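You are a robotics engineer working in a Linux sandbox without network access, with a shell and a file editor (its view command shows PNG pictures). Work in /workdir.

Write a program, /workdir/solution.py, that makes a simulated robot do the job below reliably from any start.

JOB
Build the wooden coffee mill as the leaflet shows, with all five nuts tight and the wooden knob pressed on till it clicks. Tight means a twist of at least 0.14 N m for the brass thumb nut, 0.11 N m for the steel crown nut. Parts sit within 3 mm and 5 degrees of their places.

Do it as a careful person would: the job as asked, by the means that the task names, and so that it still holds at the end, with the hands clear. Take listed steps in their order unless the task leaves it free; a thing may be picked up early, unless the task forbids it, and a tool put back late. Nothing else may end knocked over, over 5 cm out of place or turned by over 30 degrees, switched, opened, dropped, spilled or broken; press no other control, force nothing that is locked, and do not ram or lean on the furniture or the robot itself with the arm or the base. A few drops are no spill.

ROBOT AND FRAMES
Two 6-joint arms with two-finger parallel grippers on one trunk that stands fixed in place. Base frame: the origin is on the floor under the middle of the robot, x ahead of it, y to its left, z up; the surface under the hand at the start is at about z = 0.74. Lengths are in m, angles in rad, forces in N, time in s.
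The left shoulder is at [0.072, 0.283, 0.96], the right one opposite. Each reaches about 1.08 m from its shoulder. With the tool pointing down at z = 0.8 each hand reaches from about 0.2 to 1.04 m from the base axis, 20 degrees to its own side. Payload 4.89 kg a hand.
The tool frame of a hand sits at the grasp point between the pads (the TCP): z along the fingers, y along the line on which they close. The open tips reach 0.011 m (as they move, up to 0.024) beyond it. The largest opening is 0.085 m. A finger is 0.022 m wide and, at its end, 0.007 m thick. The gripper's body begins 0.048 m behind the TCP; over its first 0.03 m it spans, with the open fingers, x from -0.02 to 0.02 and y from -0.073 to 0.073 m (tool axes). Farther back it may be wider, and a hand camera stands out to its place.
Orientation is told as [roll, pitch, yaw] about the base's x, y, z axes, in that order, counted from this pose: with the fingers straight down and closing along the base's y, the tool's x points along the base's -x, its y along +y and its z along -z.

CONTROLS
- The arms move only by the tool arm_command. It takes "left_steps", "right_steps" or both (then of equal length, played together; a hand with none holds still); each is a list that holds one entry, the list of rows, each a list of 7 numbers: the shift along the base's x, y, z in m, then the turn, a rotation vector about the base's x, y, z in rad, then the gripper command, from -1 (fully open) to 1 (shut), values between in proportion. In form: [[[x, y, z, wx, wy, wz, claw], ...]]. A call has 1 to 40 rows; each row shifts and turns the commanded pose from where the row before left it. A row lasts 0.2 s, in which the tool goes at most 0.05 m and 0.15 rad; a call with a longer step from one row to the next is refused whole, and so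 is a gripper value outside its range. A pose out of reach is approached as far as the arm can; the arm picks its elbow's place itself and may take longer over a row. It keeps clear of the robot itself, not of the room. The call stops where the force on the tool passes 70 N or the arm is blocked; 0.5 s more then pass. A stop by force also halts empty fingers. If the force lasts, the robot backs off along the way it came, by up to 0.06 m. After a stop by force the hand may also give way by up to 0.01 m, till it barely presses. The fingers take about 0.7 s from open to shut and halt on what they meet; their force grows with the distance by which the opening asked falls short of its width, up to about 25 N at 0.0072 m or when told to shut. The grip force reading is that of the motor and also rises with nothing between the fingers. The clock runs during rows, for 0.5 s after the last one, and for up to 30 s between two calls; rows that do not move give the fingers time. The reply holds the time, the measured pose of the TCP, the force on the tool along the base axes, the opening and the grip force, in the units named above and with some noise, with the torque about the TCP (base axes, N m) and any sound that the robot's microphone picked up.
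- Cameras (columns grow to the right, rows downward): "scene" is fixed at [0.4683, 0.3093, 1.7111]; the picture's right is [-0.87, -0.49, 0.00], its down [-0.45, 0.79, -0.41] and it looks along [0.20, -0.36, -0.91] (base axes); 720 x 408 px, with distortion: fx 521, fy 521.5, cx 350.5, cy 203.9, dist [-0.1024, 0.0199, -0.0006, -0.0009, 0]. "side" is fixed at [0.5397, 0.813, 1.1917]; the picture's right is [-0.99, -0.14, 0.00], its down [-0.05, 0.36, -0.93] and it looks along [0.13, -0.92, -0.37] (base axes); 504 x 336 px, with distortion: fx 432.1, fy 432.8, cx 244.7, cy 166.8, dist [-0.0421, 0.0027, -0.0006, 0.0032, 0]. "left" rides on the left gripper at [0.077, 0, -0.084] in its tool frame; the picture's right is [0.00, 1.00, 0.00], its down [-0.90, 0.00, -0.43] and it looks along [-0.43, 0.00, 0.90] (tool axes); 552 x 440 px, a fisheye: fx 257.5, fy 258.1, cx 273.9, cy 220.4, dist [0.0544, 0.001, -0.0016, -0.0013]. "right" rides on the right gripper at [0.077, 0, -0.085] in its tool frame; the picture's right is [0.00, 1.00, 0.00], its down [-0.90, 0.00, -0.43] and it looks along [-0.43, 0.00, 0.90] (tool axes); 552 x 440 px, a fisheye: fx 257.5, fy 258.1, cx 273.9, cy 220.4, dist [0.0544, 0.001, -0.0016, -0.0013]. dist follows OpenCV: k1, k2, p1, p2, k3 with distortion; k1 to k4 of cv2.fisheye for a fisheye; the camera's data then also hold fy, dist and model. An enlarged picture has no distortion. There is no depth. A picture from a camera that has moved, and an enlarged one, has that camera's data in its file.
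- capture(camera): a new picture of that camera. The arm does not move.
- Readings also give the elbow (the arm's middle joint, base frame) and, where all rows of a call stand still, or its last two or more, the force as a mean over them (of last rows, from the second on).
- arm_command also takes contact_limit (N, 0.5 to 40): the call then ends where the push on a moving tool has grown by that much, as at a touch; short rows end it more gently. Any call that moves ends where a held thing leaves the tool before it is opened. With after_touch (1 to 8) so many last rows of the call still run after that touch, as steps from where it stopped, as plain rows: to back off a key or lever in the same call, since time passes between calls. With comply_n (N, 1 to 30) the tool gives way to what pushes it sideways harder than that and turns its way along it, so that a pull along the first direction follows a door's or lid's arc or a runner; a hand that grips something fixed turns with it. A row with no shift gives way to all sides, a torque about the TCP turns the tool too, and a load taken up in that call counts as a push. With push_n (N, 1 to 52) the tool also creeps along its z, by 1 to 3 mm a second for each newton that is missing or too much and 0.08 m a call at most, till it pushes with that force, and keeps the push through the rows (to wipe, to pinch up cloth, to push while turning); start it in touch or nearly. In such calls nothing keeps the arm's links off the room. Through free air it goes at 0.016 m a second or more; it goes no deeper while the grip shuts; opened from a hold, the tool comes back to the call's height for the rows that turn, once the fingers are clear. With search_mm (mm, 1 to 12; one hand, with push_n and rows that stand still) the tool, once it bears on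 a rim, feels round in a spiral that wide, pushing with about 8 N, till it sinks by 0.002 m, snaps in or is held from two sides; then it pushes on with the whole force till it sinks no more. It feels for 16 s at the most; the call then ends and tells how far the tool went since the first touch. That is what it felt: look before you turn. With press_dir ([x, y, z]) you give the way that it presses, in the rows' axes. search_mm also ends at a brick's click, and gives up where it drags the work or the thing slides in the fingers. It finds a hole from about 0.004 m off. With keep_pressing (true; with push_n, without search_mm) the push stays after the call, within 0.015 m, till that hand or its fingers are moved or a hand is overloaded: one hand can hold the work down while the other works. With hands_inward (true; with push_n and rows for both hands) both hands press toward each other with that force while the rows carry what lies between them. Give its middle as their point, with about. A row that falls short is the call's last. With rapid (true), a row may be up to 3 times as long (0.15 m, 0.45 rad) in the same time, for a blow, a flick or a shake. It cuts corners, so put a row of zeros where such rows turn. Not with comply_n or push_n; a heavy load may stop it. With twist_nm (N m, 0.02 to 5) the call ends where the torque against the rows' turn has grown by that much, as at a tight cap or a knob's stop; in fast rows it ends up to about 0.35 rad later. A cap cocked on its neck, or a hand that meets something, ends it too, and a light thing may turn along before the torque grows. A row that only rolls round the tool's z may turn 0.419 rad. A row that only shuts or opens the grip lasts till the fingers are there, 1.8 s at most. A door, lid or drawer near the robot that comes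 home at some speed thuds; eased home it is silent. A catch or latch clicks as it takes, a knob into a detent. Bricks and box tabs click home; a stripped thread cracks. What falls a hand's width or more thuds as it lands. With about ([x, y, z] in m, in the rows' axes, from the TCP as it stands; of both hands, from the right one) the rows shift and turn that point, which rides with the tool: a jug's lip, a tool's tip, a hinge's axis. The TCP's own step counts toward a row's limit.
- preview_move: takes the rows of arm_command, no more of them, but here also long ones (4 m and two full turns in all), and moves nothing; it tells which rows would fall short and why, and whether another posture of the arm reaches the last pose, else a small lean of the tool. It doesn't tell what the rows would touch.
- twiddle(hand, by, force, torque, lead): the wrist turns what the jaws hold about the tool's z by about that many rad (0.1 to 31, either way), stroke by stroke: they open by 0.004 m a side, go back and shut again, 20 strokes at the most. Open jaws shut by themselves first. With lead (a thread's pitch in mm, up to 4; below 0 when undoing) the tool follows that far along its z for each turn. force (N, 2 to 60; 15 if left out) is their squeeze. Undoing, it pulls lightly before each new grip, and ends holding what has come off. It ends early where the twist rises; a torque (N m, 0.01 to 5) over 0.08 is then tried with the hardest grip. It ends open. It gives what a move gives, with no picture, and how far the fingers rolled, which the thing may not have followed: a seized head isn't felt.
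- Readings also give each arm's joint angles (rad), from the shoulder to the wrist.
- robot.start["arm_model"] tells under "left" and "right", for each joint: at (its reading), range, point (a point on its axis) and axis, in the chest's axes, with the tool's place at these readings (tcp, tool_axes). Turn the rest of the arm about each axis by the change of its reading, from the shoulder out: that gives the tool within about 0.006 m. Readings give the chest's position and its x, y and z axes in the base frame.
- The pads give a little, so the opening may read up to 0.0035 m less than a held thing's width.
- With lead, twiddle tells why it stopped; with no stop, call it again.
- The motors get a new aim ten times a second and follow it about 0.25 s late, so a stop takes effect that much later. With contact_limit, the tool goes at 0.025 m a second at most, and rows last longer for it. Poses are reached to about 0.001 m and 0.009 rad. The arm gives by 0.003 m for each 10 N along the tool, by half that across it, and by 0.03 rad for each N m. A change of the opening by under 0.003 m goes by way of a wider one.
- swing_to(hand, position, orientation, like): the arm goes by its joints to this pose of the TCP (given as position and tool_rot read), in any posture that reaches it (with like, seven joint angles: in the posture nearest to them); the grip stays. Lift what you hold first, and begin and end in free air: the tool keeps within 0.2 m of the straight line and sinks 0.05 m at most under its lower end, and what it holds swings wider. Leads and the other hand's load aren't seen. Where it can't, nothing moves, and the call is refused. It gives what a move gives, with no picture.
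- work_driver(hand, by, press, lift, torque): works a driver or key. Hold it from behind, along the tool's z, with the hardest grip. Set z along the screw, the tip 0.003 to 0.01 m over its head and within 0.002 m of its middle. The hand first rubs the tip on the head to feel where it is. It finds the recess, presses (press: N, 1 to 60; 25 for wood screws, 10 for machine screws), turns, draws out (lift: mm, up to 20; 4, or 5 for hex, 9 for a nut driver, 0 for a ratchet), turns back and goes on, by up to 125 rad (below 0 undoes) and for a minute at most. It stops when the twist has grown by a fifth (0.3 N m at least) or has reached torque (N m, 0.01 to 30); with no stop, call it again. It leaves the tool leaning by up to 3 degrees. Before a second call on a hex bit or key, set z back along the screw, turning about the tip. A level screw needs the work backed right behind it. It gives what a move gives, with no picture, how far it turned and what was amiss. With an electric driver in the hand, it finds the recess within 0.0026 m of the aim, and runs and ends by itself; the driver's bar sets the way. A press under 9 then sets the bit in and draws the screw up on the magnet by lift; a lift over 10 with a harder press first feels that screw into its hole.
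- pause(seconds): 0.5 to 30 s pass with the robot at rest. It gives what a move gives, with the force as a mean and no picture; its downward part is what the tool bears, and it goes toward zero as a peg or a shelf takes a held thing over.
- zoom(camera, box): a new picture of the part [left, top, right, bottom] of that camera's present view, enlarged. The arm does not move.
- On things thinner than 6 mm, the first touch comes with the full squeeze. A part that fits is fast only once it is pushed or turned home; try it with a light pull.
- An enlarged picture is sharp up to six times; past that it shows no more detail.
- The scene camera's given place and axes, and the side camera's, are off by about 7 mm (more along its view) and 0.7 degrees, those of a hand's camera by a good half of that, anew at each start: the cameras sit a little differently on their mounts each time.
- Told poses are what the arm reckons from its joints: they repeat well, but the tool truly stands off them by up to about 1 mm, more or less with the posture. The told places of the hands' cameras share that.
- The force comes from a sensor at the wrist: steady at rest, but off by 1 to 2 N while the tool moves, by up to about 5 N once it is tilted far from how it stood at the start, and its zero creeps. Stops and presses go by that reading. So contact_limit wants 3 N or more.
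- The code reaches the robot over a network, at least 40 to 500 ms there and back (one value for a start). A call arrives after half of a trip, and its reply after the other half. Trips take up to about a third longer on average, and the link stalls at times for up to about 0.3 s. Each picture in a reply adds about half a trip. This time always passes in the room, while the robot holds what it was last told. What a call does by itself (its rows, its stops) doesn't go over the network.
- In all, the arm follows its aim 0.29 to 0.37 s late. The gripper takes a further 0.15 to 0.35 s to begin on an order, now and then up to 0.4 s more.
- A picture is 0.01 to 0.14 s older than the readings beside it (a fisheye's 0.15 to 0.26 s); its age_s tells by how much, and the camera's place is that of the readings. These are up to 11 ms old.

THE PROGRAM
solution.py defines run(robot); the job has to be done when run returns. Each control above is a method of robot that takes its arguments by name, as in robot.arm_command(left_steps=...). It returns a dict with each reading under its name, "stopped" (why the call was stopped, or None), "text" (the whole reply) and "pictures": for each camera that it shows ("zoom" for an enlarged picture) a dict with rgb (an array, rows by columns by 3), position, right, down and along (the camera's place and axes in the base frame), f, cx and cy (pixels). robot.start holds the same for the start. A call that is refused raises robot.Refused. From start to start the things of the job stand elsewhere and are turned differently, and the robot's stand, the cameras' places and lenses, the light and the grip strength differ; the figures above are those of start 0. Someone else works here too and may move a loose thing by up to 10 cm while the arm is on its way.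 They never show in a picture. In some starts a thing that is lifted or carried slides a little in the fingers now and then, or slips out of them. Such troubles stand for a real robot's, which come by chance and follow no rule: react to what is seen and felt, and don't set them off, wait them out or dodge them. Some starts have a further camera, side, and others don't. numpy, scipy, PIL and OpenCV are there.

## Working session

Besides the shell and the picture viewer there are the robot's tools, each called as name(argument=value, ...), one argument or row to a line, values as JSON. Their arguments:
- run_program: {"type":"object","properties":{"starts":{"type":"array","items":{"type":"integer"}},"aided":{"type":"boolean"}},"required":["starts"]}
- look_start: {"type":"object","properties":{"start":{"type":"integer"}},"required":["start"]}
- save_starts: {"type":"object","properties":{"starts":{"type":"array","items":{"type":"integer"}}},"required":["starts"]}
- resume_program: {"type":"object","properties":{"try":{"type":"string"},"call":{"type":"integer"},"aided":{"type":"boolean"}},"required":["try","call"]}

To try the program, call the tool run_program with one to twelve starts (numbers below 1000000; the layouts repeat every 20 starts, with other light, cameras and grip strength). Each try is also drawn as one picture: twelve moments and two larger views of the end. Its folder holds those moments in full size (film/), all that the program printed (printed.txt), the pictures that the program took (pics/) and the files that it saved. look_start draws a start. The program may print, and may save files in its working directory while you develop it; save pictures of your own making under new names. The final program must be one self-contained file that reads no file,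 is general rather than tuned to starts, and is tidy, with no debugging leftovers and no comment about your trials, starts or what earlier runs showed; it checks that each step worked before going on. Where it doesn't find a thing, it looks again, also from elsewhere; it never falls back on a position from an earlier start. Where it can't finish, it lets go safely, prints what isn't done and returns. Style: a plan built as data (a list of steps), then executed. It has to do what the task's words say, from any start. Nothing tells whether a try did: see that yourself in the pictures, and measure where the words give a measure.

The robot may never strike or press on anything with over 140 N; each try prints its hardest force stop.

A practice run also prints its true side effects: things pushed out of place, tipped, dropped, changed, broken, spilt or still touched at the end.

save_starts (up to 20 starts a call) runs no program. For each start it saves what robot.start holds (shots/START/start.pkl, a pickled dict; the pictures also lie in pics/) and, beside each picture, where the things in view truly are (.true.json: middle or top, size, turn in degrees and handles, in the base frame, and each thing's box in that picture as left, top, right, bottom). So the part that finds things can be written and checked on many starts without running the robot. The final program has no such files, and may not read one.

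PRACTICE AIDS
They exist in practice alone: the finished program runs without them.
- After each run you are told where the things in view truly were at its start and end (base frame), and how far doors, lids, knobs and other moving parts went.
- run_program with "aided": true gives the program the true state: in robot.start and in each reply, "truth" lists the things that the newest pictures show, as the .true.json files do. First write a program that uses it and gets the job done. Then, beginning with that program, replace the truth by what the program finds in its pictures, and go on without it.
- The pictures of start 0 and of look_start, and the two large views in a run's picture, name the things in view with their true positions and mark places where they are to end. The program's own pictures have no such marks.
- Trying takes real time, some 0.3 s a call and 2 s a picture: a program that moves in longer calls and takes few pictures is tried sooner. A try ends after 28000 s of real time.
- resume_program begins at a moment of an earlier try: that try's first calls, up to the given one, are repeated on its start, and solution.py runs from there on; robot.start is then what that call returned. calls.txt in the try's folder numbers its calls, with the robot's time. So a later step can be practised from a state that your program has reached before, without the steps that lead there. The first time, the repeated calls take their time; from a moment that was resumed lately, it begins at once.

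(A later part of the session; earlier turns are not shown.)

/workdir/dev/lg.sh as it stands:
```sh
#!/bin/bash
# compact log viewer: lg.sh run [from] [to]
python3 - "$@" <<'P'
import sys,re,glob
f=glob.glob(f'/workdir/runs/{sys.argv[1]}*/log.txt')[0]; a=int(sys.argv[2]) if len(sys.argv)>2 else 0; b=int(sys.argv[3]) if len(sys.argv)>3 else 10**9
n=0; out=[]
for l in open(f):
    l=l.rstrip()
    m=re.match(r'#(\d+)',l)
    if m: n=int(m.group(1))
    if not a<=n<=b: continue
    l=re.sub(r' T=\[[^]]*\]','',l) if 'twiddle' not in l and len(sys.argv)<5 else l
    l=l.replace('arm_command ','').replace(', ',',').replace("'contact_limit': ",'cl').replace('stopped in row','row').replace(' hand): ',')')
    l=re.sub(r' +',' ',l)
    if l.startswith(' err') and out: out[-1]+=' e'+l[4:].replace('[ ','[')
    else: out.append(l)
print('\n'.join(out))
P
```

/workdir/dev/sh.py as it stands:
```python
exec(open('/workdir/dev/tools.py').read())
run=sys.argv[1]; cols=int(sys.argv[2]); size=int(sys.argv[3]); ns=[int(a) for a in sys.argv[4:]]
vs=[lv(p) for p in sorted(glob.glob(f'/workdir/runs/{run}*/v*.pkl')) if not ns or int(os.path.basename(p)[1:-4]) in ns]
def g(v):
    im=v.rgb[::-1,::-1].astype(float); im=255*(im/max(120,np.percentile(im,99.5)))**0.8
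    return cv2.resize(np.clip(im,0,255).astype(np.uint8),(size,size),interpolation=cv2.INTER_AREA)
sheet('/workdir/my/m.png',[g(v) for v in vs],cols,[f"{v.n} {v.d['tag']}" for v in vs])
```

```bash
cd /workdir; dev/lg.sh 013 | grep -v 'truth mill wall' | cut -c1-330; python3 dev/sh.py 013 6 300
```

```text
#124 panel3 t=213.1 (2.3s) left p=[0.9023,0.1004,0.8953] r=[0.0,0.0,-1.592] F=[0.3,0.1,0.2] w=0.014 g=0.1 e [0.3 0.7 -0.5 0. -0. -3.8]
 [0.9052 0.1732 0.746 ] 0.7506098442063365
#126 panel3 t=214.8 (1.6s) left p=[0.9023,0.1001,0.8956] r=[0.0,0.002,-1.592] F=[-0.01,0.21,0.0] w=0.02 g=0.1 e [0.3 0.4 -0.2 2. -0. -3.8]
#127 panel3 t=217.0 (2.1s) left p=[0.9054,0.1732,0.841] r=[0.0,0.0,-1.592] F=[0.4,0.4,0.3] w=0.02 g=0.1 e [0.2 0. -0.2 0. -0. -1.1]
#128 panel3 t=219.2 (2.1s) left {cl4} p=[0.9052,0.1728,0.8212] r=[0.0,0.0,-1.592] F=[0.2,0.2,0.2] w=0.02 g=0.1 e [-0. -0.4 -0. 0. -0. -1.1]
#129 panel3 t=220.8 (2.1s) left p=[0.9052,0.1728,0.8212] r=[0.0,0.0,-1.592] F=[0.2,0.03,0.41] w=0.006 g=23.9 e [-0. -0.4 -0. 0. -0. -1.1]
 held [-0.0004 0. -0.0752] [ 0. 0. -0.0752]
#131 panel3 t=222.7 (2.6s) left p=[0.9054,0.1729,0.8359] r=[0.0,0.0,-1.592] F=[0.1,0.9,-0.4] w=0.006 g=23.6 e [0.2 -0.3 -0.3 0. -0. -1.1]
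#132 panel3 t=224.7 (3.2s) left p=[0.9053,0.1734,0.9708] r=[0.0,0.0,-1.592] F=[0.3,0.0,0.0] w=0.006 g=23.3 e [0.1 0.2 -0.4 0. -0. -1.1]
#134 panel3 t=228.6 (5.4s) left p=[0.7925,0.0098,0.951] r=[-0.002,-0.003,0.012] F=[0.3,0.4,-0.4] w=0.006 g=23.8 e [-0. -0.1 0.2 -2. -3. -6.3]
 frame [0.7185 0.0095 0.7398] 91.4 sup 0.8
#136 panel3 t=230.5 (2.6s) left p=[0.7197,-0.0354,0.9514] r=[-0.002,-0.003,0.019] F=[0.5,0.4,0.0] w=0.006 g=23.5 e [-0.3 0.1 0.4 -1.9 -3. -5.5]
#137 panel3 t=232.1 (2.1s) left p=[0.7199,-0.0353,0.9064] r=[-0.002,-0.003,0.019] F=[0.2,0.0,0.3] w=0.006 g=23.9 e [-0.1 0.2 0.2 -1.9 -3. -5.5]
#138 panel3 t=233.5 (2.0s) left p=[0.7198,-0.035,0.9014] r=[-0.002,-0.003,0.019] F=[0.3,0.4,0.0] w=0.006 g=23.9 e [-0.1 0.5 0.4 -1.9 -3. -5.5]
#139 panel3 t=234.9 (2.3s) left p=[0.72,-0.0351,0.9013] r=[-0.002,-0.003,0.019] F=[-0.2,0.4,0.6] w=0.006 g=23.4 e [-0. 0.7 0.3 -1.9 -3. -5.5]
#140 panel3 t=236.3 (1.8s) left p=[0.7192,-0.0357,0.9012] r=[-0.002,-0.003,0.019] F=[0.3,0.0,0.0] w=0.006 g=23.3 e [-0.6 -0. 0.1 -1.9 -3. -5.5]
#141 panel3 t=237.7 (1.9s) left p=[0.7204,-0.0351,0.9008] r=[-0.002,-0.003,0.021] F=[0.3,-0.2,-0.6] w=0.006 g=23.3 e [-0.2 -0. -0.4 -1.9 -3. -3.5]
#142 panel3 t=239.1 (2.4s) left p=[0.7198,-0.0358,0.9018] r=[-0.002,-0.003,0.019] F=[0.1,0.6,-0.4] w=0.006 g=23.2 e [0.4 -0.1 0.2 -1.9 -3. -5.5]
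 settled 4 [-0.6 -0.22 0.4 ] [0. 0. 0.]
#144 panel3 t=241.4 (3.3s) left {cl4} p=[0.7196,-0.0352,0.891] r=[-0.002,-0.003,0.021] F=[-0.2,0.6,0.4] w=0.006 g=24.3 e [-0.4 0.3 -0.2 -1.9 -3. -3.5]
#145 panel3 t=245.8 (7.8s) left {cl6} p=[0.7199,-0.0351,0.8295] r=[-0.002,-0.002,0.021] F=[0.7,-0.1,0.6] w=0.006 g=23.7 STOP row 18 (left)touch e [0. 0. 0. 0. 0. 0.]
 depth [-0.0001 0.0004 0.0003]
#147 panel3 t=247.9 (2.3s) left p=[0.7199,-0.0351,0.8295] r=[-0.002,-0.002,0.019] F=[0.33,0.02,0.33] w=0.014 g=0.0 e [0. 0. 0. 0. 0. -2.]
#148 panel3 t=249.5 (1.3s) left p=[0.7198,-0.0351,0.8894] r=[-0.002,-0.002,0.019] F=[0.5,0.5,0.1] w=0.014 g=0.0 e [-0.1 0. -0.1 0. 0. -2. ]
 truth mill frame [0.719,0.01,0.794] 91.0 0 [0.74,0.848]
 truth mill front rail [0.797,0.176,0.759] -91.0 0 [0.746,0.771]
#150 panel0 t=253.4 (3.6s) left p=[0.7942,0.1017,0.895] r=[0.002,-0.002,-1.59] F=[0.3,0.4,0.2] w=0.014 g=0.1 e [0.1 0.1 -0.8 -2. -2. -1.7]
 [0.7968 0.1752 0.746 ] 0.9300790905102768
#152 panel0 t=255.1 (1.1s) left p=[0.7941,0.1018,0.8952] r=[0.002,-0.002,-1.59] F=[0.07,0.12,0.15] w=0.02 g=0.0 e [0. 0.2 -0.6 -2. -2. -1.7]
#153 panel0 t=257.5 (2.3s) left p=[0.7972,0.1756,0.8036] r=[0.002,-0.002,-1.59] F=[-0.4,0.7,0.5] w=0.02 g=0.0 e [0.4 0.4 -0.1 -2. -2. -0.4]
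#154 panel0 t=259.7 (2.0s) left {cl4} p=[0.797,0.1753,0.7841] r=[0.002,-0.002,-1.59] F=[0.2,0.6,0.5] w=0.02 g=0.1 e [0.2 0.1 0.4 -2. -2. -0.4]
#155 panel0 t=261.1 (2.0s) left p=[0.797,0.1753,0.7841] r=[0.002,-0.002,-1.59] F=[-0.05,0.48,0.63] w=0.006 g=23.4 e [0.2 0.1 0.4 -2. -2. -0.4]
 held [ 0.0001 0. -0.0381] [ 0. 0. -0.0377]
#157 panel0 t=263.0 (2.0s) left p=[0.7969,0.1753,0.7985] r=[0.002,-0.002,-1.59] F=[0.0,0.1,-0.4] w=0.006 g=23.5 e [0.1 0.1 -0.2 -2. -2. -0.4]
#158 panel0 t=265.0 (2.7s) left p=[0.7964,0.1753,0.9336] r=[0.002,-0.002,-1.59] F=[0.4,0.1,-0.3] w=0.006 g=23.9 e [-0.4 0.1 -0.1 -2. -2. -0.4]
#160 panel0 t=271.1 (8.8s) left p=[0.7188,0.0828,0.9499] r=[0.005,-0.002,1.592] F=[0.2,0.4,-0.1] w=0.006 g=23.6 e [0.4 -1.2 -0.9 1.9 5. -3.2]
 frame [0.7192 0.0097 0.7399] 91.41 sup 0.75
#162 panel0 t=273.0 (2.9s) left p=[0.7642,0.0096,0.9488] r=[0.005,-0.002,1.59] F=[0.3,0.7,0.4] w=0.006 g=23.7 e [0. -1.1 -1.1 1.9 5. -5.5]
#163 panel0 t=274.8 (2.2s) left p=[0.7645,0.0098,0.8677] r=[0.004,-0.002,1.59] F=[0.0,0.3,0.2] w=0.006 g=23.2 e [0.3 -0.9 -1.4 1.9 4. -5.5]
#164 panel0 t=276.2 (1.5s) left p=[0.7647,0.011,0.8644] r=[0.004,-0.002,1.59] F=[-0.6,0.1,0.5] w=0.006 g=23.8 e [0.7 -0.6 -1.1 1.9 4. -5.5]
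#165 panel0 t=277.6 (1.5s) left p=[0.7639,0.0106,0.8645] r=[0.004,-0.002,1.59] F=[-0.1,0.3,0.8] w=0.006 g=23.5 e [0.1 0.2 0.7 1.9 4. -5.5]
#166 panel0 t=279.0 (1.9s) left p=[0.764,0.0105,0.8643] r=[0.004,-0.002,1.59] F=[0.6,0.6,0.3] w=0.006 g=23.7 e [-0.6 -0.3 0.6 1.9 4. -5.5]
#167 panel0 t=280.4 (2.0s) left p=[0.7652,0.0111,0.8639] r=[0.004,-0.002,1.59] F=[-0.2,0.4,0.4] w=0.006 g=23.5 e [0.7 0.2 0. 1.9 4. -5.5]
#168 panel0 t=281.8 (1.9s) left p=[0.764,0.0102,0.864] r=[0.004,-0.002,1.59] F=[0.4,0.2,0.8] w=0.006 g=23.7 e [0.7 -0.1 -0.3 1.9 4. -5.5]
 settled 4 [-0.89 -0.43 0.2 ] [-0. -0. 0.]
#170 panel0 t=284.1 (3.3s) left {cl4} p=[0.7636,0.0107,0.8539] r=[0.004,-0.002,1.59] F=[-0.1,-0.1,0.2] w=0.006 g=23.3 e [-0.6 -0. -0.2 1.9 4. -5.5]
#171 panel0 t=286.3 (3.8s) left {cl6} p=[0.7643,0.0105,0.8358] r=[0.004,-0.002,1.59] F=[-1.3,0.8,4.1] w=0.006 g=23.9 e [0.1 -0.2 1.7 1.9 4. -5.5]
 depth [ 0.0001 -0.0002 -0.0003]
#173 panel0 t=288.4 (2.3s) left p=[0.7643,0.0105,0.8358] r=[0.004,-0.002,1.59] F=[0.0,0.06,0.37] w=0.014 g=0.0 e [0.1 -0.2 1.7 1.9 4. -5.5]
#174 panel0 t=290.0 (1.4s) left p=[0.7641,0.0104,0.8941] r=[0.004,-0.002,1.59] F=[-0.2,0.7,0.0] w=0.014 g=0.1 e [-0.1 -0.3 0. 1.9 4. -5.5]
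 truth mill frame [0.719,0.01,0.794] 91.0 0 [0.74,0.848]
 truth mill front rail [0.764,0.011,0.811] 91.0 0 [0.798,0.823]
#176 plate t=295.1 (4.6s) left p=[0.8365,-0.0536,0.89] r=[0.002,-0.003,-0.965] F=[-0.3,0.3,0.7] w=0.014 g=0.0 left hand out of reach,approached as far as the arm can: row 20 (row 20: joint 3 at its end (1 is at the shoulder); short by 0.006 m and 0.122 rad) e [-19.9 15.8 0.2 -2.3 -2.8 605. ]
 measure top plate score 0.96 sup 0.82 [0.8566 0.0048 0.74 ] 0.05
#178 plate t=296.6 (1.1s) left p=[0.8355,-0.054,0.89] r=[0.002,-0.002,-0.963] F=[-0.2,0.5,-0.1] w=0.014 g=0.2 e [-19.5 15.7 0.2 -1.3 -2.5 607. ]
 measure top plate score 0.96 sup 0.86 [0.8568 0.0048 0.74 ] 0.09
#180 plate t=298.2 (0.9s) left p=[0.8356,-0.0539,0.8901] r=[0.002,-0.002,-0.963] F=[-0.3,0.2,-0.5] w=0.014 g=0.0 e [-19.6 15.7 0.3 -1.3 -2.5 607. ]
 measure top plate score 0.96 sup 0.86 [0.8568 0.0049 0.74 ] 0.08
#182 plate t=300.1 (1.3s) left p=[0.8356,-0.0539,0.8901] r=[0.002,-0.002,-0.963] F=[-0.3,0.25,-0.25] w=0.0585 g=0.0 e [-19.6 15.7 0.3 -1.3 -2.5 607. ]
#183 plate t=304.5 (3.3s) left p=[0.8369,0.0559,0.7839] r=[0.003,-0.003,0.606] F=[0.1,-0.3,1.0] w=0.0585 g=0.1 e [-19.9 15.8 -0.1 3.8 -2. 604.7]
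#184 plate t=306.5 (3.1s) left {cl4} p=[0.8372,0.0557,0.7683] r=[0.001,-0.003,0.606] F=[-0.1,0.8,1.5] w=0.0585 g=0.1 STOP row 7 (left)touch e [0. 0. 0. 0. 0. 0.]
#185 plate t=308.5 (3.5s) left p=[0.8372,0.0559,0.7728] r=[0.001,-0.003,0.606] F=[-1.04,1.25,8.04] w=0.0 g=15.0 e [0. 0.2 4.5 0. 0. 0. ]
 held [-0.013 -0.0352 -0.0327] [ 0. -0.0352 -0.024 ]
#187 plate t=310.1 (2.6s) left p=[0.8393,0.0543,0.7729] r=[0.002,0.002,0.532] F=[-0.5,0.7,2.4] w=0.0 g=20.0 STOP row 3 (left)the held thing left the tool; the commanded pose is now the measured one e [0. 0. 0. 0. 0. 0.]
#188 plate t=312.1 (2.6s) left p=[0.8564,0.0404,0.9139] r=[0.004,-0.004,-0.002] F=[0.2,0.5,0.9] w=0.0 g=19.3 e [-0.4 0.3 -0.1 4. -4. -3.3]
 truth mill top plate [0.856,0.008,0.745] -92.0 0 [0.74,0.75]
#190 plate t=314.0 (1.8s) left p=[0.7941,0.0098,0.921] r=[0.004,-0.003,0.026] F=[-0.4,0.7,0.5] w=0.0 g=20.0 e [0.5 -0.1 0.2 4.1 -2.9 1.3]
 frame [0.7186 0.0098 0.74 ] 91.33 sup 0.75
#192 plate t=315.9 (1.8s) left p=[0.7307,0.0458,0.9211] r=[0.002,-0.003,0.028] F=[-0.3,0.5,0.4] w=0.0 g=20.2 e [-0.1 0.5 0.1 2.1 -2.9 4.8]
#193 plate t=317.3 (1.6s) left p=[0.7309,0.0455,0.8885] r=[0.003,-0.002,0.026] F=[-0.2,0.2,0.2] w=0.0 g=20.4 e [0.1 0.2 -0.2 3. -1.9 2.8]
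#194 plate t=318.7 (1.4s) left p=[0.7308,0.0455,0.8843] r=[0.003,-0.002,0.026] F=[0.1,0.4,0.6] w=0.0 g=19.8 e [0.3 0.5 0.3 3. -1.9 2.8]
#195 plate t=320.1 (1.5s) left p=[0.7301,0.0453,0.8832] r=[0.003,-0.002,0.026] F=[0.0,0.4,0.8] w=0.0 g=19.7 e [-0.5 0.3 -0. 3. -1.9 2.8]
#196 plate t=321.5 (1.3s) left p=[0.7315,0.0449,0.8841] r=[0.003,-0.002,0.026] F=[-0.3,0.3,0.4] w=0.0 g=20.5 e [0.2 -0.3 -0.2 3. -1.9 2.8]
#197 plate t=322.9 (2.1s) left p=[0.7298,0.0452,0.8839] r=[0.003,-0.002,0.026] F=[-0.4,0.7,0.6] w=0.0 g=20.4 e [-0.1 -0.4 0.5 3. -1.9 2.8]
#198 plate t=324.3 (1.2s) left p=[0.7303,0.045,0.884] r=[0.003,-0.002,0.026] F=[0.0,0.5,0.9] w=0.0 g=20.5 e [-1.3 -0.3 0.4 3. -1.9 2.8]
 settled 4 [ 0.82 0.03 -0.06] [-0. 0. -0.]
#200 plate t=326.6 (2.3s) left {cl4} p=[0.7308,0.045,0.8738] r=[0.003,-0.002,0.026] F=[-0.4,0.5,0.7] w=0.0 g=20.2 e [0. -0.3 0.1 3. -1.9 2.8]
#201 plate t=328.8 (2.3s) left {cl6} p=[0.7304,0.0452,0.8536] r=[0.003,-0.002,0.026] F=[-0.1,0.3,0.4] w=0.0 g=19.8 e [-0.4 -0.1 -0.1 3. -1.9 2.8]
 depth [-0.0004 -0.0001 -0.0021]
#203 plate t=330.7 (2.0s) left p=[0.7304,0.0452,0.8538] r=[0.003,-0.002,0.026] F=[0.01,0.19,0.45] w=0.0565 g=0.1 e [-0.4 -0.1 0.1 3. -1.9 2.8]
#204 plate t=332.3 (1.2s) left p=[0.7306,0.0451,0.9135] r=[0.004,-0.002,0.028] F=[-0.1,0.3,0.1] w=0.0565 g=0.1 e [-0.2 -0.2 -0.2 4. -1.9 4.8]
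 truth mill frame [0.719,0.01,0.794] 91.0 0 [0.74,0.848]
 truth mill top plate [0.856,0.008,0.745] -92.0 0 [0.74,0.75]
#206 nut t=336.2 (3.5s) left p=[0.6281,0.034,0.8898] r=[-0.004,-0.002,1.571] F=[-0.1,0.2,0.4] w=0.0565 g=0.1 e [-0.6 -0.4 0. 2. -4. 1. ]
 measure thumb nut score 1.0 sup 0.72 [ 0.6267 -0.0387 0.74 ] 0.0
#208 nut t=338.2 (1.6s) left p=[0.6282,0.0342,0.8898] r=[-0.004,-0.002,1.569] F=[-0.09,0.59,0.28] w=0.0345 g=0.1 e [-0.5 -0.2 0. 2. -4. -1. ]
#209 nut t=342.6 (4.2s) left p=[0.6261,-0.0384,0.7879] r=[0.0,-0.002,0.0] F=[0.3,0.1,0.2] w=0.0345 g=0.0 e [-0.6 0.3 -0.2 -0. -2. 0. ]
#210 nut t=344.8 (2.7s) left {cl4} p=[0.6262,-0.0386,0.7682] r=[0.0,-0.002,0.002] F=[0.2,0.6,0.4] w=0.0345 g=0.2 e [-0.5 0.1 0.1 0. -2. 2. ]
#211 nut t=346.1 (1.8s) left p=[0.6263,-0.0386,0.7684] r=[0.0,-0.002,0.002] F=[0.22,0.65,0.47] w=0.022 g=24.4 e [-0.4 0.1 0.3 0. -2. 2. ]
 held [ 0.0003 0. -0.0284] [ 0. 0. -0.0281]
#213 nut t=348.1 (2.5s) left p=[0.6265,-0.0385,0.783] r=[0.0,-0.002,0.002] F=[-0.3,0.4,0.0] w=0.022 g=24.9 e [-0.2 0.2 -0.1 0. -2. 2. ]
#214 nut t=349.9 (2.7s) left p=[0.6264,-0.0388,0.9082] r=[0.0,-0.002,0.002] F=[0.2,0.8,-0.5] w=0.022 g=24.9 e [-0.3 -0.1 0.1 0. -2. 2. ]
#216 nut t=352.1 (3.2s) left p=[0.7453,0.0529,0.8988] r=[0.0,-0.002,0.002] F=[-0.9,0.3,0.2] w=0.022 g=25.0 e [-0.7 -0.2 0. 0. -2. 2. ]
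 stud [0.6715 0.0547 0.848 ] [0.6715 0.0547 0.848 ] 0.9972959773054884
#218 nut t=354.1 (2.7s) left p=[0.6704,0.0544,0.8989] r=[0.0,-0.002,0.002] F=[-0.2,0.5,0.3] w=0.022 g=24.4 e [-0.8 -0.3 0.1 0. -2. 2. ]
#219 nut t=355.5 (2.0s) left p=[0.6707,0.0543,0.8846] r=[0.0,-0.002,0.002] F=[0.1,0.2,0.3] w=0.022 g=24.9 e [-0.5 -0.4 0.2 0. -2. 2. ]
#220 nut t=356.9 (1.8s) left p=[0.671,0.0544,0.8797] r=[0.0,-0.002,0.002] F=[0.0,0.4,0.2] w=0.022 g=24.3 e [-0.6 -0.7 0.5 0. -2. 2. ]
#221 nut t=358.3 (1.9s) left p=[0.6716,0.0549,0.8789] r=[0.0,-0.002,0.002] F=[-0.5,0.6,0.3] w=0.022 g=24.5 e [0.3 -0.1 -0.2 0. -2. 2. ]
#222 nut t=359.7 (2.0s) left p=[0.6709,0.0544,0.88] r=[0.0,-0.002,0.002] F=[-0.4,0.3,0.3] w=0.022 g=24.4 e [0.2 -0.1 0.1 0. -2. 2. ]
#223 nut t=361.1 (1.4s) left p=[0.6705,0.0552,0.8789] r=[0.0,-0.002,0.002] F=[-0.3,0.3,0.5] w=0.022 g=25.0 e [-0.9 0.2 0.1 0. -2. 2. ]
#224 nut t=362.4 (2.5s) left p=[0.6715,0.0549,0.8794] r=[0.0,-0.002,0.002] F=[0.1,1.1,0.2] w=0.022 g=24.5 e [-0.3 0.7 -0.5 0. -2. 2. ]
 settled 4 [ 0.65 -0.52 0.5 ] [-0. 0. -0.]
#226 nut t=364.8 (2.8s) left {cl4} p=[0.6716,0.0547,0.8696] r=[0.0,-0.002,0.002] F=[-0.2,0.6,0.7] w=0.022 g=24.8 e [0.4 0. 0.2 0. -2. 2. ]
#227 nut t=365.7 (1.4s) left {cl6} p=[0.6716,0.0547,0.8696] r=[0.0,-0.002,0.002] F=[-0.13,0.57,0.81] w=0.022 g=25.3 e [0.4 0. 0.2 0. -2. 2. ]
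 depth [ 0.0004 0. -0.0068]
#229 nut t=428.9 (80.4s) twiddle left {'by': 31,'force': 15,'torque': 0.2,'lead': 1.0} p=[0.6717,0.0555,0.8664] r=[0.011,-0.012,-2.962] F=[-0.61,0.91,0.31] T=[-0.07,-0.03,0.0] w=0.034 g=0.1 fingers rolled: 18.675 | strokes: 7
 truth brass thumb nut [0.647,-0.241,0.746] 93.0 0 [0.74,0.753]
 truth brass thumb nut [0.85,-0.101,0.746] 143.0 0 [0.74,0.753]
 .034
left_grasp_force: 0.1
left_joint angles: [0.344,0.649,0.0,1.426,2.07,1.557,-2.618]
left_elbow: [0.2999,0.327,1.2981]
right_position: [0.5502,-0.4193,1.05]
right_tool_rot: [0.002,0.002,-0.002]
right_contact_force: [0.6,-0.3,-0.2]
right_mean force: [0.5,-0.38,-0.19]
right_torque: [0.05,0.1,0.0]
right_opening: 0.0853
right_grasp_force: 0.1
right_joint angles: [-0.276,-0.021,0.0,1.831,1.808,1.569,-0.274]
right_elbow: [0.053,-0.411,1.385]
chest position: [-0.0,0.0,0.96]
chest axes: [[1.0,0.0,0.0],[0.0,1.0,0.0],[0.0,0.0,1.0]]
fingers rolled: 18.675
strokes: 7
#231 nut t=490.4 (76.1s) twiddle left {'by': 31,'force': 15,'torque': 0.2,'lead': 1.0} p=[0.672,0.0552,0.8648] r=[0.003,-0.014,-2.957] F=[0.21,0.35,0.68] T=[-0.07,0.05,-0.01] w=0.0335 g=0.1 fingers rolled: 15.708 | strokes: 6
 truth brass thumb nut [0.647,-0.241,0.746] 93.0 0 [0.74,0.753]
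 truth brass thumb nut [0.85,-0.101,0.746] 143.0 0 [0.74,0.753]
 35
left_grasp_force: 0.1
left_joint angles: [0.344,0.654,0.0,1.421,2.065,1.56,-2.611]
left_elbow: [0.301,0.3261,1.2969]
right_position: [0.5502,-0.4193,1.05]
right_tool_rot: [0.002,0.002,-0.002]
right_contact_force: [0.5,-0.3,-0.2]
right_mean force: [0.3,-0.34,-0.1]
right_torque: [0.05,0.07,-0.01]
right_opening: 0.0853
right_grasp_force: 0.1
right_joint angles: [-0.276,-0.021,0.0,1.831,1.808,1.569,-0.274]
right_elbow: [0.053,-0.411,1.385]
chest position: [-0.0,0.0,0.96]
chest axes: [[1.0,0.0,0.0],[0.0,1.0,0.0],[0.0,0.0,1.0]]
fingers rolled: 15.708
strokes: 6
#233 nut t=525.7 (53.5s) twiddle left {'by': 31,'force': 15,'torque': 0.2,'lead': 1.0} p=[0.671,0.0552,0.8645] r=[-0.005,0.007,-0.239] F=[0.07,0.55,0.04] T=[-0.06,0.01,-0.01] w=0.0315 g=0.0 STOP the twist at the wrist rose to the torque asked for fingers rolled: 4.119 | strokes: 4 | stopped: the twist at the wrist rose to the to
 truth brass thumb nut [0.647,-0.241,0.746] 93.0 0 [0.74,0.753]
 truth brass thumb nut [0.85,-0.101,0.746] 143.0 0 [0.74,0.753]
 0.0,1.428,2.073,1.564,0.108]
left_elbow: [0.3001,0.3261,1.2981]
right_position: [0.5502,-0.4194,1.05]
right_tool_rot: [0.002,0.002,-0.002]
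right_contact_force: [0.0,-0.6,-0.7]
right_mean force: [0.11,-0.67,-0.52]
right_torque: [0.1,0.0,0.0]
right_opening: 0.0853
right_grasp_force: 0.1
right_joint angles: [-0.276,-0.021,0.0,1.831,1.808,1.569,-0.274]
right_elbow: [0.053,-0.411,1.385]
chest position: [-0.0,0.0,0.96]
chest axes: [[1.0,0.0,0.0],[0.0,1.0,0.0],[0.0,0.0,1.0]]
fingers rolled: 4.119
strokes: 4
stopped: the twist at the wrist rose to the torque asked for
```

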